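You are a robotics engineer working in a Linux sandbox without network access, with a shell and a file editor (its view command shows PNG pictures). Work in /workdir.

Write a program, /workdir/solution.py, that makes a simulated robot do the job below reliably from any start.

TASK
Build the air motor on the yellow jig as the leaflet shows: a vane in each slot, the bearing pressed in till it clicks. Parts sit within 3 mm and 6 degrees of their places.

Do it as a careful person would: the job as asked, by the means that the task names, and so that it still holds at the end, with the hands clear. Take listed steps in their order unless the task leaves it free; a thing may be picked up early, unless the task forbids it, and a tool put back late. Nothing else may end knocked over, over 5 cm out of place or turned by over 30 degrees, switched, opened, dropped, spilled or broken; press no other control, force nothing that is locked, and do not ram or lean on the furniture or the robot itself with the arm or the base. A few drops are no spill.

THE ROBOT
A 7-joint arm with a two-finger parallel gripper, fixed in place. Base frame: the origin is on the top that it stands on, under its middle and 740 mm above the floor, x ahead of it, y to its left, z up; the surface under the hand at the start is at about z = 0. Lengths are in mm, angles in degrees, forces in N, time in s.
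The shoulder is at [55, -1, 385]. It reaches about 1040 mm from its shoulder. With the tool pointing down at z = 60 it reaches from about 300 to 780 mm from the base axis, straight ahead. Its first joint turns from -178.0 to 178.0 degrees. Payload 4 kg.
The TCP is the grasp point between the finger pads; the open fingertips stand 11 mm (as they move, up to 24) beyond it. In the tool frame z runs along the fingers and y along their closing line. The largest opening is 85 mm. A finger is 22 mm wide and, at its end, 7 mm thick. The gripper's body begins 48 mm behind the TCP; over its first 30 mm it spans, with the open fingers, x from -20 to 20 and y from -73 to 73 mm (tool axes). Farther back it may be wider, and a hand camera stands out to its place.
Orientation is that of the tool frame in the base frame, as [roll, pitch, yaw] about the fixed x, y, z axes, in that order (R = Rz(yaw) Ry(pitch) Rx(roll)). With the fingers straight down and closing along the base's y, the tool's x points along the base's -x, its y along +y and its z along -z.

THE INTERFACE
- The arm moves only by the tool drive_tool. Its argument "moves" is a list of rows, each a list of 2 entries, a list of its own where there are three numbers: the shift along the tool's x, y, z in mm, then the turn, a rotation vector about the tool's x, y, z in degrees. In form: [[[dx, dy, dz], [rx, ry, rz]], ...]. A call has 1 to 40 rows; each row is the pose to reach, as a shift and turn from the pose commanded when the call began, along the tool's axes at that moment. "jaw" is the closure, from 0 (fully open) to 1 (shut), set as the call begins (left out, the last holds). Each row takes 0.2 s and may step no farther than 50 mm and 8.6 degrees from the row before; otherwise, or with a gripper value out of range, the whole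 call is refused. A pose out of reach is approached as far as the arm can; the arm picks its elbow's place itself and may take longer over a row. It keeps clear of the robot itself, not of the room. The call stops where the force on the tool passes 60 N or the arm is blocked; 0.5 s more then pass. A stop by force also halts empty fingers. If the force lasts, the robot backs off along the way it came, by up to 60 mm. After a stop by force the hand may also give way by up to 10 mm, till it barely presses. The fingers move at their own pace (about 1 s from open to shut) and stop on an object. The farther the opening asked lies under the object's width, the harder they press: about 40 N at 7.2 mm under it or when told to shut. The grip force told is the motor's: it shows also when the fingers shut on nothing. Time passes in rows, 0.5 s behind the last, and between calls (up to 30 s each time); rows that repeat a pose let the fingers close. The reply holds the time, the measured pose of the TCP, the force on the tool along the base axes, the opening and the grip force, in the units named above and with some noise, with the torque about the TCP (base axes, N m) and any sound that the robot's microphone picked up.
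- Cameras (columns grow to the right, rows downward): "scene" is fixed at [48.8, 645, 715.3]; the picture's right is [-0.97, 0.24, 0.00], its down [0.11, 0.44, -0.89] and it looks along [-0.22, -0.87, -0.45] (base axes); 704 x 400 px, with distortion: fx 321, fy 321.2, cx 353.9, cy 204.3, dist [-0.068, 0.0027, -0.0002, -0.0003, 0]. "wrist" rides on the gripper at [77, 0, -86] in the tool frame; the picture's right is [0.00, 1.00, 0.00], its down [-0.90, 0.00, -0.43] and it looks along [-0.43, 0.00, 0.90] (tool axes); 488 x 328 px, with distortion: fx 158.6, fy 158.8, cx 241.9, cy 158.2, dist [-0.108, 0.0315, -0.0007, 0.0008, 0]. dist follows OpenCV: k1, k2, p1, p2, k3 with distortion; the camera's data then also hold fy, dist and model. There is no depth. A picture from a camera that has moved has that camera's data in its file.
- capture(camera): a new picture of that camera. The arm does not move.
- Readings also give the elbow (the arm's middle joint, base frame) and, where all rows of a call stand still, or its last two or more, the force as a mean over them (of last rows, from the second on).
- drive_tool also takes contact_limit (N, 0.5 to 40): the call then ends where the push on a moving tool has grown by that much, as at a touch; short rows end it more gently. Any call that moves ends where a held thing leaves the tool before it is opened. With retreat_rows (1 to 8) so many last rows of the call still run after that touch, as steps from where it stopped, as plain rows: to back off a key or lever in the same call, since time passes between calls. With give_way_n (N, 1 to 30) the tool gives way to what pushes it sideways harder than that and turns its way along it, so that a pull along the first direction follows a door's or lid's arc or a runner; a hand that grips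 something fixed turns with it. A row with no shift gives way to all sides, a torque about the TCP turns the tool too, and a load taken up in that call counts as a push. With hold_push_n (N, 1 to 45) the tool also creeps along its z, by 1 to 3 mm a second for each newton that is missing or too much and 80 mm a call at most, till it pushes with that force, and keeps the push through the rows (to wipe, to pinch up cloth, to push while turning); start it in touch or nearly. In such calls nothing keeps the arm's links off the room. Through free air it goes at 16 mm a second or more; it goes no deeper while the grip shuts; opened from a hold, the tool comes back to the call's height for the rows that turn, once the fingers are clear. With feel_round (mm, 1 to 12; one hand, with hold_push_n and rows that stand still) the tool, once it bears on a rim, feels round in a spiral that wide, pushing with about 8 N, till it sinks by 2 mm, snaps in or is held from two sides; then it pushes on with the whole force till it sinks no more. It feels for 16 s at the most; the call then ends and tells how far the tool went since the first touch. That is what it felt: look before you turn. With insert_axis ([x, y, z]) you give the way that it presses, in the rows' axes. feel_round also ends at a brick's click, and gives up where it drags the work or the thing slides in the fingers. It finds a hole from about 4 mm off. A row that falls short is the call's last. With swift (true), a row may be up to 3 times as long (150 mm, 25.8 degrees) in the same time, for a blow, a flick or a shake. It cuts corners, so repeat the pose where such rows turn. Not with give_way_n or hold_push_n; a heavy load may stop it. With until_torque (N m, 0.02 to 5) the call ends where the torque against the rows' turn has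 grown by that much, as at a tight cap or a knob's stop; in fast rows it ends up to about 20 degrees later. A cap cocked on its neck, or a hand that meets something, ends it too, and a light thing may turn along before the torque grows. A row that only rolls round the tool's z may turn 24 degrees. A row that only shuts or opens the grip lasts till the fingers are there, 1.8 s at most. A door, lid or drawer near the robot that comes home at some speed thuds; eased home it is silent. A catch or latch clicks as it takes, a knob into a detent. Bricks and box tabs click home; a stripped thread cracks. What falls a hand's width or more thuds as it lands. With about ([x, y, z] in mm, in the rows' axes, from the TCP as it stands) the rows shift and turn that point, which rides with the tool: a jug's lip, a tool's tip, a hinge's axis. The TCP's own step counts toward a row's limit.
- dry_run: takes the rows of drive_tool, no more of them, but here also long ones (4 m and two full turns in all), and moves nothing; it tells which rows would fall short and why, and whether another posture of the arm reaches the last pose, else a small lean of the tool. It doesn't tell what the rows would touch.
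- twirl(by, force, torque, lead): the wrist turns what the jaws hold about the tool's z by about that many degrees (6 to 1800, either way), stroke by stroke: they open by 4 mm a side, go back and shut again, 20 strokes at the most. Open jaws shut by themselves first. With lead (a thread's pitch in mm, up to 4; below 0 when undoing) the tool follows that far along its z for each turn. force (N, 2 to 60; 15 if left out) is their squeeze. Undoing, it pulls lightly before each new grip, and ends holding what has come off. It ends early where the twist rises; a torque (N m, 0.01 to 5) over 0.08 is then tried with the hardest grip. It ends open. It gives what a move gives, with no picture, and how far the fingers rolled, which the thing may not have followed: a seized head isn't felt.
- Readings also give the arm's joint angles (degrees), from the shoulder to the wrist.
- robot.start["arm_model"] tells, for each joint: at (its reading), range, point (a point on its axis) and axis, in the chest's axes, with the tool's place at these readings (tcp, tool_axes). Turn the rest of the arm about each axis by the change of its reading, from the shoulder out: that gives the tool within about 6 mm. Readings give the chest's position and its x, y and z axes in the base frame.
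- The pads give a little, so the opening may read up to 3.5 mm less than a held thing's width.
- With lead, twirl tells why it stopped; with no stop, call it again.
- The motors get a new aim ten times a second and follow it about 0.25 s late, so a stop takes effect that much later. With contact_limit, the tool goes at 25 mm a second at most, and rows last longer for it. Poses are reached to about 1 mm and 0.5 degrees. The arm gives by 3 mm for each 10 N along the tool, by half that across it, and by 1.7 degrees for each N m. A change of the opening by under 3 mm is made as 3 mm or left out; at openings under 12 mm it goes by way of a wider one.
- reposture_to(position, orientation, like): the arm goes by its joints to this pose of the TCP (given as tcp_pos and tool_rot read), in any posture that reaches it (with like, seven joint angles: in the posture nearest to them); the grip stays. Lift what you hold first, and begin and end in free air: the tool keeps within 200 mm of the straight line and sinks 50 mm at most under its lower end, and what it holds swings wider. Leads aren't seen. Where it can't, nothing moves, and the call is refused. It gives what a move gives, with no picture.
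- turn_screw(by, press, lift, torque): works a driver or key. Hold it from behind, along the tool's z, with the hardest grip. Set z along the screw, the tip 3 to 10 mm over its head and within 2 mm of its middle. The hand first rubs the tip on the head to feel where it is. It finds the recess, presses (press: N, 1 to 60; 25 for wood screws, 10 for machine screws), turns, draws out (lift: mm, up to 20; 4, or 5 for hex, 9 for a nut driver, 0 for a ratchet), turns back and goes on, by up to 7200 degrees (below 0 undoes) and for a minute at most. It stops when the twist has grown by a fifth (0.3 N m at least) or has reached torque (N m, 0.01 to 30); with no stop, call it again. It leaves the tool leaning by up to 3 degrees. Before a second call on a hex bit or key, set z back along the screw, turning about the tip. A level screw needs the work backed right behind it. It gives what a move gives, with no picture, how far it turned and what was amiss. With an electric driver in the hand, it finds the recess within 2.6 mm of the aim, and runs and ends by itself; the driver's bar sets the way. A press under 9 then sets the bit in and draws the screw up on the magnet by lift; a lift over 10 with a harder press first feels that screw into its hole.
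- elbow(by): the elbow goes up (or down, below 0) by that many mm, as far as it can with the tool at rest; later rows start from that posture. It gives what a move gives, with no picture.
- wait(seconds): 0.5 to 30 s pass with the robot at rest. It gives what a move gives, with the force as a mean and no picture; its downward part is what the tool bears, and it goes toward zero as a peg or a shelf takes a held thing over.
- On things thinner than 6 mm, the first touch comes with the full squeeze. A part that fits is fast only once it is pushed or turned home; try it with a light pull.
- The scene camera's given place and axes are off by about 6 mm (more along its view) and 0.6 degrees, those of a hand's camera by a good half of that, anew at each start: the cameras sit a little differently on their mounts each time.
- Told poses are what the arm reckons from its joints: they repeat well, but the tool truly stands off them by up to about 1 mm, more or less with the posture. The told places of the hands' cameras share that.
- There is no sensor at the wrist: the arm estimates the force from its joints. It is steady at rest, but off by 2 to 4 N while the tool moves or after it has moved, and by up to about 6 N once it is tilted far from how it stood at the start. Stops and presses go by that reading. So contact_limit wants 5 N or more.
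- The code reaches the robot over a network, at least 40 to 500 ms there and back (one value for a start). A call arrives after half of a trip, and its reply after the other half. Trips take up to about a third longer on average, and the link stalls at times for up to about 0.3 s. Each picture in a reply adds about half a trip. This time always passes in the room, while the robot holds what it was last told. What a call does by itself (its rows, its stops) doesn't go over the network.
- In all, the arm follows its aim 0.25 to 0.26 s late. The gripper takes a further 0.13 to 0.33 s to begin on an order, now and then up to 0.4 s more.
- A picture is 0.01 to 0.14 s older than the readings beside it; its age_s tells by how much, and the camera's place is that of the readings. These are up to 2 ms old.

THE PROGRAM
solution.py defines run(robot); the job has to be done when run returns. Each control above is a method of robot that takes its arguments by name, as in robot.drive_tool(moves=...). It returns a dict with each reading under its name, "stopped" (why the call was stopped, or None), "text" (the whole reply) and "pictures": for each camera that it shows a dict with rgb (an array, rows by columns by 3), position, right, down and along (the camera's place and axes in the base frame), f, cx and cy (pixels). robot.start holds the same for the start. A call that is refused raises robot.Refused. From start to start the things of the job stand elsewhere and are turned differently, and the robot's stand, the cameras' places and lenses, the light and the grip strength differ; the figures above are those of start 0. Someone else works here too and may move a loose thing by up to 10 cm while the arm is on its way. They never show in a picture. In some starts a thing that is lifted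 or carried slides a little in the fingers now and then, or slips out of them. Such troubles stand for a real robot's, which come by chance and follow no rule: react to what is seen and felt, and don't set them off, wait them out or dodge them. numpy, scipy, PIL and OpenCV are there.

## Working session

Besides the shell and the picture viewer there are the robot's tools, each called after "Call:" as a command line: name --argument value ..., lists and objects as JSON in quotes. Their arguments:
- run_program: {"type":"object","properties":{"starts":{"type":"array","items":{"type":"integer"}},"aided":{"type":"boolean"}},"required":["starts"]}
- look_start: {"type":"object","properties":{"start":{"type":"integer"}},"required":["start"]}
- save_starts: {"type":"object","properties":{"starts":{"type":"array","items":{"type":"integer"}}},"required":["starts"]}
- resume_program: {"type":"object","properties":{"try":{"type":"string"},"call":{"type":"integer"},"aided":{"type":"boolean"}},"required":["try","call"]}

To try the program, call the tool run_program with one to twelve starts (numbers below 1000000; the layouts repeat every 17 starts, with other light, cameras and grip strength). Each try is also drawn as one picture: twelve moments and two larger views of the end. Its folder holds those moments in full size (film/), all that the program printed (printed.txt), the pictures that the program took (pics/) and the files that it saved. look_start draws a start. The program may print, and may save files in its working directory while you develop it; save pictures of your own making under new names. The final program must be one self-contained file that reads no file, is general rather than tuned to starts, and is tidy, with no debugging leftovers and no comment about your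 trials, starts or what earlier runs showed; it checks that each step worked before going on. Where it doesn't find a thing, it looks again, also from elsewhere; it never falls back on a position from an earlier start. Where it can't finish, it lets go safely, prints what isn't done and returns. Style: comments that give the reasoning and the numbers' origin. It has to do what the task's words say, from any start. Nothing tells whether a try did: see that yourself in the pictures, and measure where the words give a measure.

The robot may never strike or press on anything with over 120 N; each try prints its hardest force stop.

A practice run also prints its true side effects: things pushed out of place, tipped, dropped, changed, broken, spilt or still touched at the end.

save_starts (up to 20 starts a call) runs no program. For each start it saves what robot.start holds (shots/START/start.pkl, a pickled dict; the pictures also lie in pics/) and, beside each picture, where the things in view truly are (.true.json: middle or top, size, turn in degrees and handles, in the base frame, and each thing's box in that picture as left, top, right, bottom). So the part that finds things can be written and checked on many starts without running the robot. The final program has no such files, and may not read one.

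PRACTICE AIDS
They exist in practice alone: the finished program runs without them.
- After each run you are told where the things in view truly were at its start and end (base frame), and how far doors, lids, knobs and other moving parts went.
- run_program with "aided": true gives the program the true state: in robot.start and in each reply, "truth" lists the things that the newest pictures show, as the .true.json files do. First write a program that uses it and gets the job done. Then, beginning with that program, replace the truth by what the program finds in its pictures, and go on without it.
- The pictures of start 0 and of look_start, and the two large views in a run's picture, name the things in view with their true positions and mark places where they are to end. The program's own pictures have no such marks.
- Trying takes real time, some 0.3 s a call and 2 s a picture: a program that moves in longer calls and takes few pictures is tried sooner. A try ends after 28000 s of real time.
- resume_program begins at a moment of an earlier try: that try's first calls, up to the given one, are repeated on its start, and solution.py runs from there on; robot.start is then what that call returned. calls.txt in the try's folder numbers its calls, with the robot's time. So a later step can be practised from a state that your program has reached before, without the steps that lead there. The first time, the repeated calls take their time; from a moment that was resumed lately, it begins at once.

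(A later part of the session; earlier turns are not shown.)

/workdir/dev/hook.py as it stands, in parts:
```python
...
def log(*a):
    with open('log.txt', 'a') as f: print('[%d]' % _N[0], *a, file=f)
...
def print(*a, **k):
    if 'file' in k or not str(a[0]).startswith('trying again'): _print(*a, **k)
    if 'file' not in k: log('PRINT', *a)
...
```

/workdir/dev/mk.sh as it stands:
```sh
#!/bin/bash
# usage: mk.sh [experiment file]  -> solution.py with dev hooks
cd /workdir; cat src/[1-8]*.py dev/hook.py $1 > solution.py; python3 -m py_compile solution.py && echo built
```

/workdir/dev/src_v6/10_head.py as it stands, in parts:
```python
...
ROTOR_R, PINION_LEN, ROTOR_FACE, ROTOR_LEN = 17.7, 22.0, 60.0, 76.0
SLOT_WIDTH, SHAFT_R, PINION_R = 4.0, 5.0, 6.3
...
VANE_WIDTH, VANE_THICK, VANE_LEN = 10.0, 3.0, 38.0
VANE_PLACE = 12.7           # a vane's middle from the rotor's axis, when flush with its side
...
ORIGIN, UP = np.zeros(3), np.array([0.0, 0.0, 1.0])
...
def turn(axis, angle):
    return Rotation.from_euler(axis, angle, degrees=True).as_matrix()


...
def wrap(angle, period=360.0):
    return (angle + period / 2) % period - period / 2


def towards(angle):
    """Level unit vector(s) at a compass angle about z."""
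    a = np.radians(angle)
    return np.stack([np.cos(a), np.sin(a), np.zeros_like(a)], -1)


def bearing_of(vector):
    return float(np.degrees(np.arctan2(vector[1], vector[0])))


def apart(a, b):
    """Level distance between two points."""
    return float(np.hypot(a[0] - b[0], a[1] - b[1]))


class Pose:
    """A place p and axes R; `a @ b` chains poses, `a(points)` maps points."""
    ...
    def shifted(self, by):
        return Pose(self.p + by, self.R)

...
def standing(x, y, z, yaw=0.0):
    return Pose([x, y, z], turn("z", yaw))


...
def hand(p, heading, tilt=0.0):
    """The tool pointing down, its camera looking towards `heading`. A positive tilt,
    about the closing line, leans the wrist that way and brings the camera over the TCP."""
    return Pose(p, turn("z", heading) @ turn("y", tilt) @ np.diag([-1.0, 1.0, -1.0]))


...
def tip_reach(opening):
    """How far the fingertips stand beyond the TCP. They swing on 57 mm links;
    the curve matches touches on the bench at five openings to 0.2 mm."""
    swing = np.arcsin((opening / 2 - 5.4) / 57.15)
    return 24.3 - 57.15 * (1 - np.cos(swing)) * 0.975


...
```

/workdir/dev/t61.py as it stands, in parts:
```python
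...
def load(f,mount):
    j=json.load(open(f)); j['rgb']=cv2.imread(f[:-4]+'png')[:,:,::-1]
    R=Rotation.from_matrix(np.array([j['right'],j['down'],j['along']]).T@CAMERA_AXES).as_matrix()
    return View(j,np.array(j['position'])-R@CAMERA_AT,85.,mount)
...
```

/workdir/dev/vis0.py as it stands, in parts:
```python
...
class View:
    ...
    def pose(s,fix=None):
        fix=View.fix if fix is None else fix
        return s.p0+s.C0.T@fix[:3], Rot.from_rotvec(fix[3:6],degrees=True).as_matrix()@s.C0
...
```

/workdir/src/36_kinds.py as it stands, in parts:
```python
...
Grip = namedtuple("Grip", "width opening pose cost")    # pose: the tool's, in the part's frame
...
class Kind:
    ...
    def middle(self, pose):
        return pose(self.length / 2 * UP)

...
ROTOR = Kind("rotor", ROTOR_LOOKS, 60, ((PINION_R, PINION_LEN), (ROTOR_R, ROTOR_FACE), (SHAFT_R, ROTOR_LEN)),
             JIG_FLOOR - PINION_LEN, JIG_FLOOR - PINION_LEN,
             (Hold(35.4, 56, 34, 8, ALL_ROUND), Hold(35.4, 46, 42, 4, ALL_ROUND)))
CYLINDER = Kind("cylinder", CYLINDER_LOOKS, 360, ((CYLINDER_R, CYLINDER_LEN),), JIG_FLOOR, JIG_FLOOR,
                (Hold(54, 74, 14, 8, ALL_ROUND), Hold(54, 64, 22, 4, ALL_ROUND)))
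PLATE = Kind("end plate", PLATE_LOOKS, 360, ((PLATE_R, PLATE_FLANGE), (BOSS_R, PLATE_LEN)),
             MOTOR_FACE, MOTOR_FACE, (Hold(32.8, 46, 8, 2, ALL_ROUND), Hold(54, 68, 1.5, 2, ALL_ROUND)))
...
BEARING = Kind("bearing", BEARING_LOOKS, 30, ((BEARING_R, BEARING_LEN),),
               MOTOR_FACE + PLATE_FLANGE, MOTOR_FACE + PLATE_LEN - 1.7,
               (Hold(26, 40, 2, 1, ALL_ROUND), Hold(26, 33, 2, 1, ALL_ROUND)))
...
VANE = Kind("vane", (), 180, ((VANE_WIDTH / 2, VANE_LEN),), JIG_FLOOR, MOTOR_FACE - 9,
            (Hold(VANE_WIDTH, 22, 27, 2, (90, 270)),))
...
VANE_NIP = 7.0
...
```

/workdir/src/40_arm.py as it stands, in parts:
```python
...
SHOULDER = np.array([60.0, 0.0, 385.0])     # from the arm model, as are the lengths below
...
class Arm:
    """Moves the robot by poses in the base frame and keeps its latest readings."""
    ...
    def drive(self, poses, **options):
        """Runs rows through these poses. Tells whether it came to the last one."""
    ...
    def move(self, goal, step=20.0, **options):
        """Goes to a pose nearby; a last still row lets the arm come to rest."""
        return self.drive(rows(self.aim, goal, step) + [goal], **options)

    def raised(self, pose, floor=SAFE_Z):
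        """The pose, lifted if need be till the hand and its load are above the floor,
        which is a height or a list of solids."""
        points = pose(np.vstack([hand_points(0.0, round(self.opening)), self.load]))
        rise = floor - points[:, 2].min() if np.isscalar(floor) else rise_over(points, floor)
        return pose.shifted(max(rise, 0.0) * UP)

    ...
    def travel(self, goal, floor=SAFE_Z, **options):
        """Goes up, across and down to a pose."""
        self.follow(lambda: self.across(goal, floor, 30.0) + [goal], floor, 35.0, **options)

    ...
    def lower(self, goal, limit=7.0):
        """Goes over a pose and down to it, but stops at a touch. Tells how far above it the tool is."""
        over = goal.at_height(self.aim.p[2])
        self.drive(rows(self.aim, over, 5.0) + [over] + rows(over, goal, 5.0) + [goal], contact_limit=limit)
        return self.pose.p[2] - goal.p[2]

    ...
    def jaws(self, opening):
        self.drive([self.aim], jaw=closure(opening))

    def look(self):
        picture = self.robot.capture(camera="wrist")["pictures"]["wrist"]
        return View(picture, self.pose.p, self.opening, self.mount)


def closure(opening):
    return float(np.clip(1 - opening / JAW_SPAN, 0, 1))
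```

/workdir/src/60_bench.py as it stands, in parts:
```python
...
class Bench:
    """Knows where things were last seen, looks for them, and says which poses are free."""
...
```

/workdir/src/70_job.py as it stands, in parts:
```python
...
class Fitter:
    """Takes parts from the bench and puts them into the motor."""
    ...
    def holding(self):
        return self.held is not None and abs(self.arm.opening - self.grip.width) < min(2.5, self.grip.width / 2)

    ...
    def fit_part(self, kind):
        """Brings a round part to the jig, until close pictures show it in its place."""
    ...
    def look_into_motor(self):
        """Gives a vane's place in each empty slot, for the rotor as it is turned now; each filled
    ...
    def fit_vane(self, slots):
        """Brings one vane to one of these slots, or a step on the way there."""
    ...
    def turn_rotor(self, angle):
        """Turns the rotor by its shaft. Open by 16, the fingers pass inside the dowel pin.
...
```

```bash
cd /workdir && for f in e20 e21 e18; do echo "== $f"; cat dev/$f.py | cut -c1-190; done; head -c 1500 dev/e17.py
```

```text
== e20
# creep of the vanes at several speeds of turning
def run(robot):
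    arm = Arm(robot); arm.mount = np.array([-1.7, 3.1, 0.1, 0.3, -0.2, -0.4])
    B = Bench.__new__(Bench); B.arm = arm; B.jig = standing(487.7, -148.5, 0, 135.0)
    B.built = {ROTOR: standing(*B.jig(ROTOR.home * UP), 135.0), CYLINDER: standing(*B.jig(CYLINDER.home * UP), 135.0)}
    B.guesses = {"rack": [], "block": [], PLATE: [], BEARING: []}; B.racked = set(); B.left_at_jig = False; B.leaflet = None
    F = Fitter.__new__(Fitter); F.arm = arm; F.bench = B
    def spin(angles, per):
        top = B.built[ROTOR](ROTOR_LEN * UP); angle = sum(angles)
        start = hand(top + (tip_reach(2 * SHAFT_R) - 10.0) * UP, bearing_of(top - SHOULDER) + 180.0 - angle / 2)
        arm.travel(arm.raised(start), jaw=closure(16.0)); arm.lower(start); arm.jaws(0.0)
        way, at = [], 0.0
        for a in angles:
            n = int(np.ceil(abs(a) / per))
            way += [Pose(start.p, turn("z", at + a * (k + 1) / n) @ start.R) for k in range(n)]
            at += a
        for k in range(0, len(way), 7 if per > 8 else 20):
            arm.drive(way[k:k + (7 if per > 8 else 20)])
        arm.drive([way[-1]] * 2)
        log('SPIN', angles, per, arm.reply['ft_torque'])
        arm.jaws(16.0); arm.move(arm.raised(arm.aim))
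        F.look_into_motor()
    F.look_into_motor()
    for per in (24, 1, 24, 8, 3, 1, 0.4):
        spin([120], per)
== e21
# landing scatter of nipped vanes in the wide slots, by variant: (offset, tilt, nip, gap)
VARIANTS = {'A': (0.0, 0.0, 7.0, 0.8), 'B': (-0.2, 2.5, 7.0, 1.2), 'C': (0.0, 0.0, 5.8, 0.0), 'D': (-0.2, 4.5, 7.0, 1.7)}
def run(robot):
    global VANE_NIP, LOW_RELEASE
    arm = Arm(robot); F = Fitter(arm); B = F.bench
    F.fit_part(ROTOR); F.fit_part(CYLINDER)
    names = sorted(VARIANTS); k = int(abs(arm.mount[0]) * 1000)
    state = {}; last = {}
    _tap, _go, _views = Fitter.tap_in, Fitter.let_go, Bench.views_of
    def tap(self, goal):
        if apart(goal.p, B.jig.p) > 30 or VANE.middle(goal)[2] > 75: return _tap(self, goal)
        out = towards(state['yaw']); low = ORIGIN if goal.R[2, 2] > 0 else VANE_LEN * UP
        state['low'] = True
        _tap(self, goal.swung(state['tilt'] * np.cross(UP, out), low).shifted(state['dz'] * UP))
        state['done'] = True
    def go(self):
        if state.pop('low', 0) and self.holding():
            v = arm.look(); want = (arm.pose @ self.held)
            T = [t for t in v.truth or [] if t['name'] == 'fibre vane' and np.linalg.norm(VANE.middle(want) - t['centre']) < 6]
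            R = turn('z', state['yaw'])
            state['pre'] = (R.T @ (T[0]['centre'] - B.jig.p), T[0]['tilt'], round(wrap(T[0]['yaw'] - state['yaw'], 180))) if T else None
            state['z'] = VANE.middle(want)[2] - 61; state['side'] = round((R.T @ (arm.pose.p - VANE.middle(want)))[0]); state['cam'] = round(wrap(heading_and_tilt(arm.pose)[0] - state['yaw']
        _go(self)
    def views(self, *a):
        last['v'] = _views(self, *a); return last['v']
    Fitter.tap_in, Fitter.let_go, Bench.views_of = tap, go, views
    for _ in range(16):
        try:
            slots, strays, litter = F.look_into_motor()
            if state.get('done'):
                R = turn('z', state['yaw'])
                T = {tuple(t['centre']) for v in last['v'] for t in v.truth or [] if t['name'] == 'fibre vane'}
                c = [q for q in (R.T @ (np.array(c) - B.jig.p) for c in T) if 5 < q[0] < 30 and abs(q[1]) < 4]
                pic = [s + VANE_PLACE for y, s in strays if abs(wrap(y - state['yaw'])) < 20]
                log('RES', state['name'], 'slot', round((state['yaw'] - B.jig.yaw) % 360 / 60) % 6, 'end %.1f' % (c[0][0] if c else np.nan), 'pic %.1f' % (pic[0] if pic else np.nan), 'pre', 
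            state.clear()
            if not slots or not B.racked or litter is not None: return
            slot = max(slots, key=lambda s: F.play(s.yaw))
            if F.play(slot.yaw) < 4.2:
                F.turn_rotor(max((-120, 120, -60, 60), key=lambda a: sum(F.play(s.yaw + a) > 4.2 for s in slots)) - wrap(B.built[ROTOR].yaw - B.jig.yaw, 60)); continue
            name = names[k % len(names)]; off, tilt, VANE_NIP, gap_ = VARIANTS[name]
            LOW_RELEASE = JIG_FLOOR + VANE_NIP + 0.8; k += 1
            state.update(yaw=slot.yaw, tilt=tilt, name=name, dz=gap_ - 0.8)
            F.fit_vane(sorted(slots, key=lambda s: s is slot)[:-1] + [slot.shifted((off - 0.5) * towards(slot.yaw))])
        except Trouble as t:
            log('TR', t); state.clear()
== e18
def run(robot):
    a = Arm(robot)
    J = standing(487.7, -147.7, 0.0, 135.1); a.mount = np.array([0.3,1.,1.2,0.1,-0.1,-0.])
    b = Bench.__new__(Bench); b.arm = a; b.jig = J; b.leaflet = None; b.racked = set()
    b.guesses = {k: [] for k in (ROTOR, CYLINDER, PLATE, BEARING, VANE, 'rack', 'block')}
    b.built = {ROTOR: J.at_height(ROTOR.home), CYLINDER: J.at_height(CYLINDER.home)}
    f = Fitter.__new__(Fitter); f.arm = a; f.bench = b
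    f.look_into_motor()
    def spin(angle, per_row, lift=0.0, dwell=0):
        top = b.built[ROTOR](ROTOR_LEN * UP)
        start = hand(top + (tip_reach(2 * SHAFT_R) - 10.0) * UP, bearing_of(top - SHOULDER) + 180.0 - angle / 2)
        a.travel(a.raised(start), jaw=closure(16.0)); a.lower(start); a.jaws(0.0)
        if lift: a.lift(lift); start = a.aim
        n = int(np.ceil(abs(angle) / per_row))
        P = [Pose(start.p, turn('z', angle * (k + 1) / n) @ start.R) for k in range(n)]
        for k in range(0, n, 7 if per_row > 8 else 20):
            a.drive(P[k:k + (7 if per_row > 8 else 20)])
        if lift: a.lift(-lift)
        a.jaws(16.0); a.move(a.raised(a.aim))
        log('SPIN', angle, per_row, lift)
        f.look_into_motor()
    for per_row, lift in ((8, 0), (23, 0), (1.5, 0), (8, 2.0), (8, -1.5), (1.5, 2.0)):
        spin(180, per_row, lift)
    spin(-180, 8)
# drops each round part once, in an odd state, and lets the program recover
import random
_bring = Fitter.bring
def _bring2(self, kind, pose, route):
    a, B = self.arm, self.bench
    if not hasattr(self, 'rng'): self.rng = random.Random(int(B.jig.p[0] * 1000)); self.did = set()
    rng = self.rng
    if kind is VANE or kind in self.did: return _bring(self, kind, pose, route)
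    self.did.add(kind)
    mode = rng.choice(['tumble', 'tumble', 'edge', 'motor'] if kind is not BEARING else ['edge', 'motor'])
    if mode == 'tumble':
        spot, rise, tilt = B.free_spot(B.jig([rng.uniform(-150, 150), rng.uniform(-200, 100), 0])), 25, 103 if kind is PLATE else 85
    elif mode == 'edge':
        spot, rise, tilt = B.jig([rng.choice([-1, 1]) * rng.uniform(68, 80), rng.uniform(-35, 35), 0]), 30, 0
    else:
        spot, rise, tilt = B.jig(rng.uniform(3, 16) * towards(rng.uniform(0, 360))), 62 if kind is ROTOR else 105, 0
        if kind is ROTOR: spot = B.jig([rng.uniform(-10, 10), rng.uniform(3, 12), 0])
    goals = []
    for yaw in range(0, 360, 30):
        for spin in range(0, 360, 30):
            g = standing(0, 0, 0, yaw) @ Pose(R=turn('y', tilt)) @ standing(0, 0, 0, spin); g = g.shifted(spot - kind.middle(g))
            goals.append(g.shifted((rise - kind.hull(g)[:, 2].min()) * UP))
    rng.shuffle(goals)
    r = plan(grips_on(kind, pose), pose, goals[:60], B.solids(without=pose))
    if not r: log('DROP at none'); return _bring(self, kind, pose, route)
    self.take(ki
```

```bash
cd /workdir && cp -r src dev/src_v7 && python3 -c "
import pickle,numpy as np
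o=pickle.load(open('runs/060_start113/snap_054_views_of-look_into_motor.pkl','rb')); print(list(np.round(o['mount'],3)))" > dev/mount.txt; cat dev/mount.txt
cat > dev/e24.py <<E
# creep of the vanes by style of turning
def run(robot):
    arm = Arm(robot); arm.mount = np.array($(sed 's/np.float64//g' dev/mount.txt))
    B = Bench.__new__(Bench); B.arm = arm; B.jig = standing(449.8, 40.1, 0, 0.0)
    B.built = {ROTOR: standing(*B.jig(ROTOR.home * UP), 0.0), CYLINDER: standing(*B.jig(CYLINDER.home * UP), 0.0)}
    B.guesses = {"rack": [], "block": [], PLATE: [], BEARING: []}; B.racked = set(); B.left_at_jig = False
    F = Fitter.__new__(Fitter); F.arm = arm; F.bench = B
    def spin(name, points):
        top = B.built[ROTOR](ROTOR_LEN * UP); angle = points[-1][0]
        start = hand(top + (tip_reach(2 * SHAFT_R) - 10.0) * UP, bearing_of(top - SHOULDER) + 180.0 - angle / 2)
        arm.travel(arm.raised(start), jaw=closure(16.0)); arm.lower(start); arm.jaws(0.0)
        way = [Pose(start.p + z * UP, turn("z", a) @ start.R) for a, z in points]
        for k in range(0, len(way), 20):
            arm.drive(way[k:k + 20])
        arm.drive([way[-1]] * 2)
        log('SPIN', name, arm.reply['ft_torque'])
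        arm.jaws(16.0); arm.move(arm.raised(arm.aim))
        F.look_into_motor()
    def ratchet(f, b, total=182):
        P, at = [], 0.0
        while at < total - 0.1:
            nxt = min(at + f - b, total)
            P += [((at + nxt + b) / 2, 0), (nxt + b, 0), (nxt + b, 0), (nxt, 0), (nxt, 0)]; at = nxt
        return P
    def dither(per, amp, hold=2, total=182):
        A = np.arange(per, total + 0.01, per)
        return [(a, amp * (k // hold % 2)) for k, a in enumerate(A)] + [(total, 0)]
    def saw(up, total=182):
        P = []
        for k in range(6):
            a, b = total * k / 6, total * (k + 1) / 6
            z0, z1 = (0, 14) if up else (14, 0)
            P += [(a, z0)] * 3 + [(a + (b - a) * t, z0 + (z1 - z0) * t) for t in np.linspace(1 / 6, 1, 6)] + [(b, z1)]
        return P + [(total, 0)] * 3
    F.look_into_motor()
    for name, P in (('r12/4', ratchet(12, 4)), ('r8/4', ratchet(8, 4)), ('r22/8', ratchet(22, 8)), ('dither', dither(2, 6, 3)),
                    ('lifted', [(0, 14)] * 3 + [(a, 14) for a in np.linspace(7, 182, 26)] + [(182, 14), (182, 7), (182, 0)]),
                    ('rising', saw(True)), ('sinking', saw(False)), ('plain', [(a, 0) for a in np.linspace(7, 182, 26)])):
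        spin(name, P)
E
bash dev/mk.sh dev/e24.py
```

```text
[np.float64(-0.194), np.float64(0.141), np.float64(-5.91), np.float64(0.257), np.float64(0.118), np.float64(-0.306)]
built
```

Call:
resume_program --try "060_start113" --call 188 --aided true

```text
start 113: the program ran to its end; ended at 780 s after 133 calls; force stops 0; side effects: none; picture: runs/061_start113/film.png
truly, at the start (base frame, mm): slotted rotor middle [451.0, 175.0, 38.0], turned 68.0 degrees; motor cylinder middle [291.0, -107.0, 19.0], turned -58.0 degrees; fibre vane middle [590.0, -10.0, 25.0], turned 90.0 degrees; fibre vane middle [626.0, -10.0, 25.0], turned 90.0 degrees; fibre vane middle [662.0, -10.0, 25.0], turned 90.0 degrees; fibre vane middle [698.0, -10.0, 25.0], turned 90.0 degrees; fibre vane middle [734.0, -10.0, 25.0], turned 90.0 degrees; end plate middle [792.0, 176.0, 8.0], turned -160.0 degrees; rotor bearing middle [668.0, -120.0, 4.0], turned 109.0 degrees; leaflet middle [501.0, 369.0, 133.0], turned 4.0 degrees; rotor block middle [250.0, 100.0, 15.0], turned 0.0 degrees; vane rack middle [680.0, -10.0, 10.0], turned 0.0 degrees
truly, at the end (base frame, mm): slotted rotor middle [450.0, 40.0, 58.0], turned 63.0 degrees; motor cylinder middle [450.0, 40.0, 61.0], turned 2.0 degrees; fibre vane middle [465.0, 40.0, 61.0], turned 177.0 degrees; fibre vane middle [458.0, 55.0, 61.0], turned 55.0 degrees; fibre vane middle [440.0, 55.0, 61.0], turned 113.0 degrees; fibre vane middle [434.0, 39.0, 61.0], turned 176.0 degrees; end plate middle [792.0, 176.0, 8.0], turned -160.0 degrees; rotor bearing middle [668.0, -120.0, 4.0], turned 109.0 degrees; rotor block middle [250.0, 100.0, 15.0], turned 0.0 degrees; vane rack middle [679.0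, -10.0, 10.0], turned 0.0 degrees; leaflet middle [501.0, 369.0, 133.0], turned 4.0 degrees
```

```bash
cd /workdir && d=$(ls -d runs/* | tail -1); echo $d; grep -v '  rest' $d/log.txt | sed 's/share.*litter//' | cut -c1-210
```

```text
runs/061_start113
[2] motor [ 0.3 -0.4] yaw -0.6  0 ['359:13.7', '59:13.2', '119:15.7', '179:12.9', '239:13.9', '299:13.4'] | V 56:13.0 119:16.1 180:12.0 240:13.9 300:13.9 359:14.0
[2] SPIN r12/4 [0.19, 0.03, -0.16]
[2]   elbow [1.5, 32.6, -5.6, 115.6, 5.6, 32.0, 85.8] [-0.3 -0.3 -0.3]
[4] motor [ 0.1 -0.4] yaw 2.3  0 ['2:14.9', '62:17.9', '122:17.7', '182:15.4', '242:12.9', '302:13.2'] | V 59:18.4 121:18.9 183:16.0 244:13.4 300:13.9 359:15.0
[4] SPIN r8/4 [-0.16, -0.03, -0.12]
[6] motor [-0.3 -0.1] yaw 1.9  0 ['1:13.9', '61:17.7', '121:17.4', '181:15.7', '241:13.4', '301:13.2'] | V 3:15.0 62:17.9 121:18.9 183:16.0 240:13.9 300:13.9
[6] SPIN r22/8 [-0.22, 0.11, -0.06]
[8] motor [-0.  -0.8] yaw 1.4  0 ['1:14.9', '61:18.2', '121:17.4', '181:15.9', '241:13.7', '301:13.2'] | V 59:18.4 121:18.9 183:16.0 240:13.9 300:13.9 359:15.0
[8] SPIN dither [-0.06, -0.03, 0.04]
[10] motor [ 0.5 -0.5] yaw 2.8  0 ['2:14.4', '62:17.7', '122:17.2', '182:15.7', '242:13.4', '302:13.2'] | V 58:17.5 118:18.4 183:16.0 246:14.3 300:13.9 359:15.0
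[10] SPIN lifted [-0.24, 0.0, -0.07]
[12] motor [-0.1 -0.5] yaw 4.4  0 ['4:14.4', '64:17.7', '124:16.9', '184:15.9', '244:13.9', '304:13.2'] | V 3:15.0 61:17.0 123:18.0 183:16.0 246:14.3 300:13.9
[12] SPIN rising [-0.13, -0.15, -0.07]
[14] motor [ 0.1 -0.4] yaw 5.0  0 ['4:14.4', '64:16.9', '124:17.9', '184:15.7', '244:12.7', '304:13.4'] | V 3:15.0 64:16.6 123:18.0 187:16.1 246:14.3 304:14.4
[14] SPIN sinking [-0.06, -0.01, -0.03]
[16] motor [ 0.2 -0.6] yaw 6.2  0 ['6:14.2', '66:17.4', '126:17.7', '186:15.7', '246:13.9', '306:13.2'] | V 3:15.0 62:17.9 123:18.0 187:16.1 246:14.3 306:13.6
[16] SPIN plain [-0.02, -0.05, -0.03]
[18] motor [ 0.1 -0.7] yaw 3.1  0 ['3:14.4', '63:17.2', '123:17.2', '183:15.9', '243:14.2', '303:13.4'] | V 61:17.0 123:18.0 183:16.0 242:14.8 300:13.9 359:15.0
```

```bash
cd /workdir && cat > dev/t71.py <<'E'
import numpy as np, io, contextlib
from scipy.special import ndtr, expit
with contextlib.redirect_stdout(io.StringIO()): exec(open('dev/t70.py').read())
LAND=np.array([x[3]-12.7 for x in rows if x[1][1]=='49' and x[2] in (60,120)])
def play(y,off=(0,0)): 
    y=np.radians(y); return 3.3+(2.4+off[1])*np.sin(y)+off[0]*np.cos(y)
def travel(Y,S,spins,rate,off=(0,0),slack=10):
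    Y=np.array(Y,float); S=np.array(S,float)
    for a in spins:
        t=np.linspace(0,abs(a),13); r=np.reshape(rate(),(-1,1))
        made=r*np.maximum(t-slack,0)
        lim=play(Y[:,None]+np.sign(a)*t,off)+(made[:,-1:]-made)
        S=np.minimum(S+made[:,-1],lim.min(1)); Y=Y+a
    return Y%360,S
CREEP={0:0,60:1.4,120:3.3,180:5}
def old(Y,S,E,thr=2.0):
    w=lambda a:max(min(s+CREEP[abs(a)],play(y+a)) for y,s in zip(Y,S))
    if not len(Y) or w(0)<thr: return None
    a=min(range(-180,181,60),key=lambda a:w(a)+.2*(a!=0))
    return (a+np.sign(a)*3,-np.sign(a)*3) if a else None
def defer(f): return lambda Y,S,E: None if any(play(e)>4.2 for e in E) else f(Y,S,E)
def risky(overs,wide=.05,side=.02,cost=.02,sd=.5):
    opts=[()]+[(a+w*o,-w*o) for a in range(-180,181,60) for o in overs for w in ((np.sign(a),) if a else (1,-1) if o>3 else ())]
    def f(Y,S,E):
        if not len(Y) or max(S)<1.8: return None
        def risk(sp):
            y,s=travel(Y,S,sp,lambda:.029); e=play(np.array(E,float)+sum(sp))
            return ndtr((s-3)/sd).sum()+wide*(e>4.2).sum()+side*((e>2.5)&(e<4.2)).sum()+cost*bool(sp)
        return min(opts,key=risk) or None
    return f
def sim(pol,seed):
    g=np.random.default_rng(seed); off=g.normal(0,.3,2); Y=np.zeros(0); S=np.zeros(0); E=[0,60,120,180,240,300]; n=0
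    for _ in range(40):
        sp=pol(Y,np.minimum(S+g.normal(0,.45,len(S)),play(Y)+1),E) if n<8 else None
        if sp:
            Y,S=travel(Y,S,sp,lambda:np.maximum(g.normal(.029,.008,len(Y)),0),off); Y=np.round(Y); E=[round(e+sum(sp))%360 for e in E]; n+=1
        elif E:
            e=max(E,key=lambda e:play(e)+g.normal(0,.01)); E.remove(e)
            s=g.choice(LAND)+g.uniform(-.2,.2) if play(e)>2.5 else g.uniform(-.3,2)
            Y=np.r_[Y,e]; S=np.r_[S,min(s,play(e,off))]
        else: break
    return S.max(),n
P={'none':lambda *a:None,'old':old,'old2.5':lambda Y,S,E:old(Y,S,E,2.5),'defer old':defer(old),'defer old2.5':defer(lambda Y,S,E:old(Y,S,E,2.5)),
 'risk3':risky((3,)),'defer risk3':defer(risky((3,))),'defer risk3,20':defer(risky((3,20))),'risk3,20':risky((3,20)),'defer risk3,20 c.05':defer(risky((3,20),cost=.05)),'defer risk3,15,30':defer(risky((3,15,30)))}
def one(k):
    R=np.array([sim(P[k],s) for s in range(5000)]); return '%-22s >2.7 %.3f >3 %.3f >3.3 %.3f >3.8 %.3f turns %.2f max %d'%(k,*[(R[:,0]>t).mean() for t in (2.7,3,3.3,3.8)],R[:,1].mean(),R[:,1].max())
if __name__=='__main__':
    from multiprocessing import Pool
    with Pool(2) as p: print('\n'.join(p.map(one,P)))
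E
time python3 dev/t71.py
```

```text
none                   >2.7 0.251 >3 0.165 >3.3 0.104 >3.8 0.054 turns 0.00 max 0
old                    >2.7 0.097 >3 0.058 >3.3 0.027 >3.8 0.004 turns 0.44 max 7
old2.5                 >2.7 0.093 >3 0.056 >3.3 0.026 >3.8 0.004 turns 0.36 max 7
defer old              >2.7 0.099 >3 0.057 >3.3 0.026 >3.8 0.005 turns 0.40 max 4
defer old2.5           >2.7 0.098 >3 0.055 >3.3 0.024 >3.8 0.005 turns 0.33 max 4
risk3                  >2.7 0.090 >3 0.051 >3.3 0.024 >3.8 0.010 turns 0.45 max 8
defer risk3            >2.7 0.095 >3 0.051 >3.3 0.024 >3.8 0.008 turns 0.36 max 6
defer risk3,20         >2.7 0.098 >3 0.050 >3.3 0.025 >3.8 0.010 turns 0.53 max 8
risk3,20               >2.7 0.091 >3 0.044 >3.3 0.021 >3.8 0.010 turns 0.64 max 8
defer risk3,20 c.05    >2.7 0.099 >3 0.049 >3.3 0.024 >3.8 0.009 turns 0.46 max 8
defer risk3,15,30      >2.7 0.095 >3 0.049 >3.3 0.022 >3.8 0.010 turns 0.62 max 8
real	0m36.312s
user	1m9.633s
sys	0m0.147s
```

```bash
cd /workdir; grep -h RES runs/0*/log.txt | wc -l; grep -l RES runs/0*/log.txt | grep -v '05[89]\|06' | sed 's/runs.//;s/.log.txt//' | tr '\n' ' '; echo; grep -h '] RES ' runs/0*/log.txt | sed 's/^[^ ]* RES //;s/array//;s/np.float64//g' | sort | cut -c1-105 | head -90
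```

```text
267
022_start1 022_start2 022_start4 022_start6 035_start0 035_start10 035_start11 035_start12 035_start13 035_start14 035_start16 035_start17 035_start2 035_start5 035_start7 035_start8 046_start53 046_start65 046_start66 046_start67 046_start69 046_start70 046_start71 046_start73 047_start53 047_start65 047_start67 047_start69 048_start66 048_start68 048_start70 048_start71 048_start72 048_start73 048_start74 048_start75 048_start76 048_start77 048_start78 048_start79 
  strays [([479.0, -167.0, 2.0], 90), ([455.0, -308.0, 2.0], 90), ([511.0, -251.0, 25.0], 6)]
  strays [([479.0, -167.0, 2.0], 90)]
  strays [([553.0, -242.0, 2.0], 90)]
  strays [([553.0, -242.0, 2.0], 90)]
  strays [([573.0, -350.0, 2.0], 90)]
  strays []
0 face 4.5 F 32.3 | true-est [ 0.4 -0.6 -0.1] yaw -0 tilt 0
0 face 4.5 F 34.3 | true-est [-0.1  0.9  0.7] yaw -0 tilt 1
0 face 4.5 F 38.9 | true-est [ 0.5 -0.3 -0.4] yaw 1 tilt 0
0 face 4.5 F 44.6 | true-est [ 0.2 -1.3 -0. ] yaw 0 tilt 0
1 face 12 F 32.3 | true-est [ 0.  -0.3  0.3] yaw -0 tilt 0
1 face 12 F 34.1 | true-est [-0.3 -0.2 -0.1] yaw 0 tilt 0
1 face 12 F 38.3 | true-est [-0.4 -0.6 -0.4] yaw -0 tilt 0
1 face 12 F 44.7 | true-est [-0.1 -1.4 -0.1] yaw 0 tilt 0
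10 face 12 F 32.0 | true-est [-0.1 -2.8  0.1] yaw 0 tilt 1
10 face 12 F 33.8 | true-est [-0.8 -0.4 -0.1] yaw 0 tilt 0
10 face 12 F 44.3 | true-est [ 0.1 -1.6 -0. ] yaw 0 tilt 0
11 edge 10 F 36.5 | true-est [-0.   0.7  0.5] yaw 0 tilt 0
11 edge 10 F 38.7 | true-est [-0.8 -0.6 -0.1] yaw -1 tilt 2
11 edge 10 F 49.5 | true-est [-0.9 -0.9 -1. ] yaw 0 tilt 3
12 face 4.5 F 31.9 | true-est [ 0.3 -0.3  0.2] yaw 0 tilt 0
12 face 4.5 F 34.4 | true-est [-1.  -1.4  0.3] yaw -0 tilt 0
12 face 4.5 F 44.4 | true-est [ 0.3 -0.7 -0.3] yaw 0 tilt 0
13 face 12 F 32.0 | true-est [-0.4 -1.5 -0.6] yaw 0 tilt 0
13 face 12 F 34.3 | true-est [-1.  -1.2  0.3] yaw 0 tilt 0
13 face 12 F 44.8 | true-est [ 0.2 -1.   0.1] yaw 0 tilt 0
14 edge 10 F 37.0 | true-est [-0.2 -0.   0.9] yaw 0 tilt 1
14 edge 10 F 38.5 | true-est [ 0.4 -0.1  0.1] yaw 0 tilt 1
14 edge 10 F 50.1 | true-est [ 0.3 -0.5 -0.1] yaw 0 tilt 1
15 face 4.5 F 32.2 | true-est [-0.5 -0.8  0.2] yaw 0 tilt 1
15 face 4.5 F 34.0 | true-est [ 0.1 -0.3 -0.3] yaw -1 tilt 1
15 face 4.5 F 44.8 | true-est [ 0.1 -0.8  0. ] yaw 0 tilt 1
16 face 12 F 32.5 | true-est [-0.2 -1.8 -0.7] yaw 0 tilt 1
16 face 12 F 33.5 | true-est [-0.8 -1.6 -0.4] yaw 0 tilt 0
16 face 12 F 44.8 | true-est [-0.3  0.2 -0.4] yaw 0 tilt 0
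17 edge 10 F 37.0 | true-est [-0.6  0.2 -0.2] yaw 0 tilt 0
17 edge 10 F 39.0 | true-est [-0.8  0.5  0.1] yaw 0 tilt 0
17 edge 10 F 49.8 | true-est [ 0.2 -0.6  0.1] yaw 0 tilt 1
18 face 4.5 F 32.1 | true-est [ 0.3 -1.9 -0.8] yaw -0 tilt 1
18 face 4.5 F 34.0 | true-est [-0.7 -0.4 -0.2] yaw -0 tilt 0
18 face 4.5 F 44.8 | true-est [ 0.3 -0.6  0.3] yaw 0 tilt 1
19 face 12 F 31.9 | true-est [ 0.4 -3.1 -0.1] yaw 0 tilt 1
19 face 12 F 33.6 | true-est [ 0.   0.1 -1.3] yaw -0 tilt 0
19 face 12 F 44.7 | true-est [ 0.1 -0.9 -0.8] yaw 0 tilt 0
2 edge 10 F 37.5 | true-est [ 0.3 -0.4 -0.3] yaw 1 tilt 1
2 edge 10 F 38.8 | true-est [0.4 0.6 0.1] yaw 0 tilt 0
2 edge 10 F 43.8 | true-est [ 0.4 -0.2 -0.5] yaw -0 tilt 2
2 edge 10 F 49.9 | true-est [ 0.1 -1.7  0.4] yaw 0 tilt 1
20 edge 10 F 37.6 | true-est [-0.4 -0.4  0.2] yaw 0 tilt 2
20 edge 10 F 39.0 | true-est [ 0.6  0.9 -0.2] yaw -0 tilt 0
20 edge 10 F 49.5 | true-est [-0.2 -0.9 -0.2] yaw 1 tilt 0
3 face 4.5 F 32.3 | true-est [ 0.3 -1.   0.1] yaw -0 tilt 1
3 face 4.5 F 34.3 | true-est [-0.5  0.7 -0.3] yaw 0 tilt 0
3 face 4.5 F 39.2 DROP the arm stopped on its way
3 face 4.5 F 44.8 DROP the arm stopped on its way
4 face 12 F 32.5 | true-est [ 0.5 -1.6  0.2] yaw 0 tilt 0
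4 face 12 F 33.9 | true-est [-0.2  0.2 -0.4] yaw 0 tilt 0
4 face 12 F 39.1 | true-est [-0.1 -0.3  0.2] yaw -0 tilt 0
4 face 12 F 44.7 | true-est [ 0.3 -1.2 -0.2] yaw 0 tilt 0
5 edge 10 F 36.8 | true-est [ 0.1 -0.2 -0.2] yaw -0 tilt 1
5 edge 10 F 38.8 | true-est [ 0.2  0.2 -0.1] yaw 0 tilt 0
5 edge 10 F 44.0 | true-est [-0.3 -0.2  0.2] yaw -0 tilt 1
5 edge 10 F 50.3 | true-est [ 0.5 -1.6 -0.1] yaw 0 tilt 2
6 face 4.5 F 32.3 | true-est [-0.1 -0.1  0.2] yaw -0 tilt 1
6 face 4.5 F 34.1 DROP the arm stopped on its way
6 face 4.5 F 39.0 DROP the arm stopped on its way
6 face 4.5 F 44.7 | true-est [ 0.6 -1.6 -0. ] yaw 0 tilt 0
6.5 0.0 0 ['12.7/0']
6.5 0.0 0 ['12.7/0']
6.5 0.0 0 ['12.7/0']
6.5 0.0 0 ['12.7/0']
6.5 0.0 0 ['12.7/0']
6.5 0.0 0 ['12.7/0']
6.5 0.0 0 ['12.8/0']
6.5 0.0 0 ['13.0/0']
6.5 0.0 0 []
6.5 0.0 0 []
6.5 0.0 120 ['12.4/0']
6.5 0.0 120 ['12.4/0']
6.5 0.0 120 ['12.6/0']
6.5 0.0 120 ['13.6/0']
6.5 0.0 120 []
6.5 0.0 180 ['12.7/0']
6.5 0.0 180 ['12.7/0']
6.5 0.0 180 []
6.5 0.0 180 []
6.5 0.0 180 []
6.5 0.0 180 []
6.5 0.0 60 ['12.4/0']
6.5 0.0 60 ['13.6/0']
```

```bash
cd /workdir && cat > dev/t72.py <<'E'
import glob,re,numpy as np
R=[]
for f in sorted(glob.glob('runs/04[6-8]*/log.txt')):
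    for l in open(f):
        m=re.search(r'RES ([A-D]) slot (\d) end (\S+) pic (\S+) pre (.*)',l)
        if m:
            p=re.search(r'\[([^\]]*)\]\), (\S+), (-?\d+)',m[5]); R.append((f[5:8],m[1],int(m[2]),float(m[3]),float(m[4]),[float(x) for x in p[1].split(',')] if p else None,p and p[2],m[5][-34:]))
for k in sorted({r[:2] for r in R}):
    e=np.array([r[3] if np.isfinite(r[3]) else r[4] for r in R if r[:2]==k]); print(k,len(e),np.sort(e).round(1).tolist())
for r in R:
    if r[3]>14.6: print(r)
E
python3 dev/t72.py | cut -c1-200 | head -40
```

```text
Traceback (most recent call last):
  File "/workdir/dev/t72.py", line 7, in <module>
    p=re.search(r'\[([^\]]*)\]\), (\S+), (-?\d+)',m[5]); R.append((f[5:8],m[1],int(m[2]),float(m[3]),float(m[4]),[float(x) for x in p[1].split(',')] if p else None,p and p[2],m[5][-34:]))
                                                                                         ~~~~~^^^^^^
ValueError: could not convert string to float: 'None'
```

```bash
cd /workdir && grep -h '] RES [A-D]' runs/046*/log.txt | head -2 | cut -c1-200; sed -i 's/(\\S+) pre/(\\S+) pre/; s/float(m\[4\])/float(m[4].replace("None","nan"))/; s/float(m\[3\])/float(m[3].replace("None","nan"))/; s/\[float(x) for x in p\[1\].split(.,.)\] if p else None/p and p[1]/' dev/t72.py; python3 dev/t72.py | cut -c1-200 | head -40
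```

```text
[43] RES D slot 1 end None pic None pre (array([ 13.6,   1.5, -13. ]), 2, 0) F [-0.3  1.2  2.4] z 7.7 rot [ -4.8   2.3 -22. ]
[37] RES D slot 0 end [ 13.4   0.4 -16. ] pic 12.95 pre (array([ 12.7,  -0.3, -12. ]), 3, 0) F [ 0.1 -0.1 -0.8] z 7.6 rot [ -9.3   5.9 -22. ]
('046', 'D') 3 [15.4, nan, nan]
('047', 'A') 1 [13.0]
('047', 'B') 4 [11.8, 11.8, 13.7, 13.9]
('047', 'D') 1 [15.9]
('048', 'A') 18 [11.9, 12.2, 12.3, 12.5, 12.5, 12.6, 12.6, 12.9, 13.0, 13.1, 13.3, 13.3, 13.3, 13.3, 13.5, 13.9, 14.1, 16.9]
('048', 'B') 16 [11.6, 12.1, 12.2, 12.6, 12.7, 12.7, 13.0, 13.3, 13.3, 13.5, 13.8, 13.8, 14.0, 14.9, 15.6, 15.8]
('048', 'C') 15 [11.9, 12.1, 12.5, 12.5, 12.6, 12.8, 13.0, 13.0, 13.3, 13.3, 13.5, 13.8, 14.0, 14.4, 15.6]
('048', 'D') 15 [11.8, 12.1, 12.1, 12.4, 12.4, 12.7, 12.9, 12.9, 13.1, 13.3, 13.6, 13.7, 13.8, 14.1, 15.3]
('047', 'D', 1, 15.9, 16.4, '13.7, -0.1, 68. ', '3', ', -0.1, 68. ]), 3, 1) z 7.2 5 -180')
('048', 'B', 1, 15.8, 14.9, '14.6, -0.3, 69. ', '2', ', -0.3, 69. ]), 2, 0) z 7.8 8 -180')
('048', 'C', 2, 15.6, 14.7, None, None, 'None z 6.1 6 0')
('048', 'B', 1, 15.6, 15.7, '13.7,  0. , 69. ', '3', ',  0. , 69. ]), 3, -1) z 8.1 8 180')
('048', 'D', 1, 15.3, 15.7, '13.1,  0.2, 70. ', '5', ',  0.2, 70. ]), 5, 1) z 9.0 9 -180')
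('048', 'B', 1, 14.9, 16.4, '12.7,  0.2, 69. ', '2', '7,  0.2, 69. ]), 2, 0) z 8.3 7 180')
('048', 'A', 2, 16.9, 16.4, '14.2,  0.1, 69. ', '1', '4.2,  0.1, 69. ]), 1, 1) z 8.0 7 0')
```

```bash
cd /workdir && cat >> dev/t72.py <<'E'
X=np.array([(float(r[5].split(',')[0]),r[3]) for r in R if r[5] and r[0]!='046' and np.isfinite(r[3])])
print('n',len(X),'pre %.2f+-%.2f end %.2f+-%.2f'%(X[:,0].mean(),X[:,0].std(),X[:,1].mean(),X[:,1].std()),'corr %.2f'%np.corrcoef(X.T)[0,1],np.polyfit(*X.T,1))
for lo,hi in((10,12.3),(12.3,12.9),(12.9,13.5),(13.5,16)): print(lo,hi,np.sort(X[(X[:,0]>=lo)&(X[:,0]<hi),1]).round(1).tolist())
E
python3 dev/t72.py | tail -5 | cut -c1-220
```

```text
n 62 pre 13.42+-0.86 end 13.25+-1.07 corr 0.38 [0.47673783 6.85648064]
10 12.3 [11.9, 12.1, 12.2, 12.9, 13.3]
12.3 12.9 [11.8, 11.8, 11.8, 12.5, 12.5, 12.5, 12.6, 12.6, 12.7, 12.8, 14.9]
12.9 13.5 [11.6, 12.1, 12.2, 13.0, 13.0, 13.0, 13.0, 13.0, 13.1, 13.1, 13.3, 13.3, 13.3, 13.9, 14.0, 14.1, 15.3]
13.5 16 [12.1, 12.1, 12.4, 12.4, 12.6, 12.7, 12.7, 12.9, 12.9, 13.3, 13.3, 13.3, 13.5, 13.5, 13.6, 13.7, 13.7, 13.8, 13.8, 13.8, 13.8, 13.9, 14.0, 14.1, 14.4, 15.6, 15.8, 15.9, 16.9]
```

```bash
cd /workdir && cat > dev/e25.py <<'E'
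# landing scatter of nipped vanes in the wide slots after pressing them inward
def nips():
    height = VANE_LEN - VANE_NIP + tip_reach(VANE_THICK)
    for side in (-1, 1):
        for heading in (0.0, 180.0):
            yield Grip(VANE_THICK, 14.0, hand([7.5 * side, 0.0, height], heading), 20.0)
def run(robot):
    arm = Arm(robot); F = Fitter(arm); B = F.bench
    F.fit_part(ROTOR); F.fit_part(CYLINDER)
    k = int(abs(arm.mount[0]) * 1000); state = {}; last = {}
    _go, _views = Fitter.let_go, Bench.views_of
    def radial(v, want):
        T = [t for t in v.truth or [] if t['name'] == 'fibre vane' and np.linalg.norm(want - t['centre']) < 6]
        return '%.1f/%d' % ((T[0]['centre'] - B.jig.p) @ towards(state['yaw']), T[0]['tilt']) if T else 'nan/0'
    def go(self):
        if self.kind is VANE and self.holding() and apart(arm.pose.p, B.jig.p) < 30 and VANE.middle(arm.pose @ self.held)[2] < 75:
            out = towards(state['yaw']); p0 = arm.pose.p; want = VANE.middle(arm.pose @ self.held)
            before = radial(arm.look(), want)
            arm.move(arm.aim.shifted(-2.5 * out))
            f = np.dot(arm.reply['wrist_force'], out); went = (p0 - arm.pose.p) @ out
            if state['name'] == 'Q': arm.move(arm.aim.shifted(1.2 * out))
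            state['pre'] = '%s %s F %.1f went %.1f' % (before, radial(arm.look(), want), f, went); state['done'] = True
        _go(self)
    def views(self, *a):
        last['v'] = _views(self, *a); return last['v']
    Fitter.let_go, Bench.views_of = go, views
    for _ in range(16):
        try:
            slots, strays, litter = F.look_into_motor()
            if state.get('done'):
                R = turn('z', state['yaw'])
                T = {tuple(t['centre']) for v in last['v'] for t in v.truth or [] if t['name'] == 'fibre vane'}
                c = [q for q in (R.T @ (np.array(c) - B.jig.p) for c in T) if 5 < q[0] < 30 and abs(q[1]) < 4]
                pic = [s + VANE_PLACE for y, s in strays if abs(wrap(y - state['yaw'])) < 20]
                log('RES', state['name'], 'end %.1f' % (c[0][0] if c else np.nan), 'pic %.1f' % (pic[0] if pic else np.nan), 'pre', state['pre'])
            state.clear()
            if not slots or not B.racked or litter is not None: return
            slot = max(slots, key=lambda s: F.play(s.yaw))
            if F.play(slot.yaw) < 4.2:
                F.turn_rotor(max((-120, 120, -60, 60), key=lambda a: sum(F.play(s.yaw + a) > 4.2 for s in slots)) - wrap(B.built[ROTOR].yaw - B.jig.yaw, 60)); continue
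            state.update(yaw=slot.yaw, name='PQ'[k % 2]); k += 1
            F.fit_vane([slot] * len(slots))
        except Stuck as t:
            log('TR', t); state.clear()
E
bash dev/mk.sh dev/e25.py
```

```text
built
```

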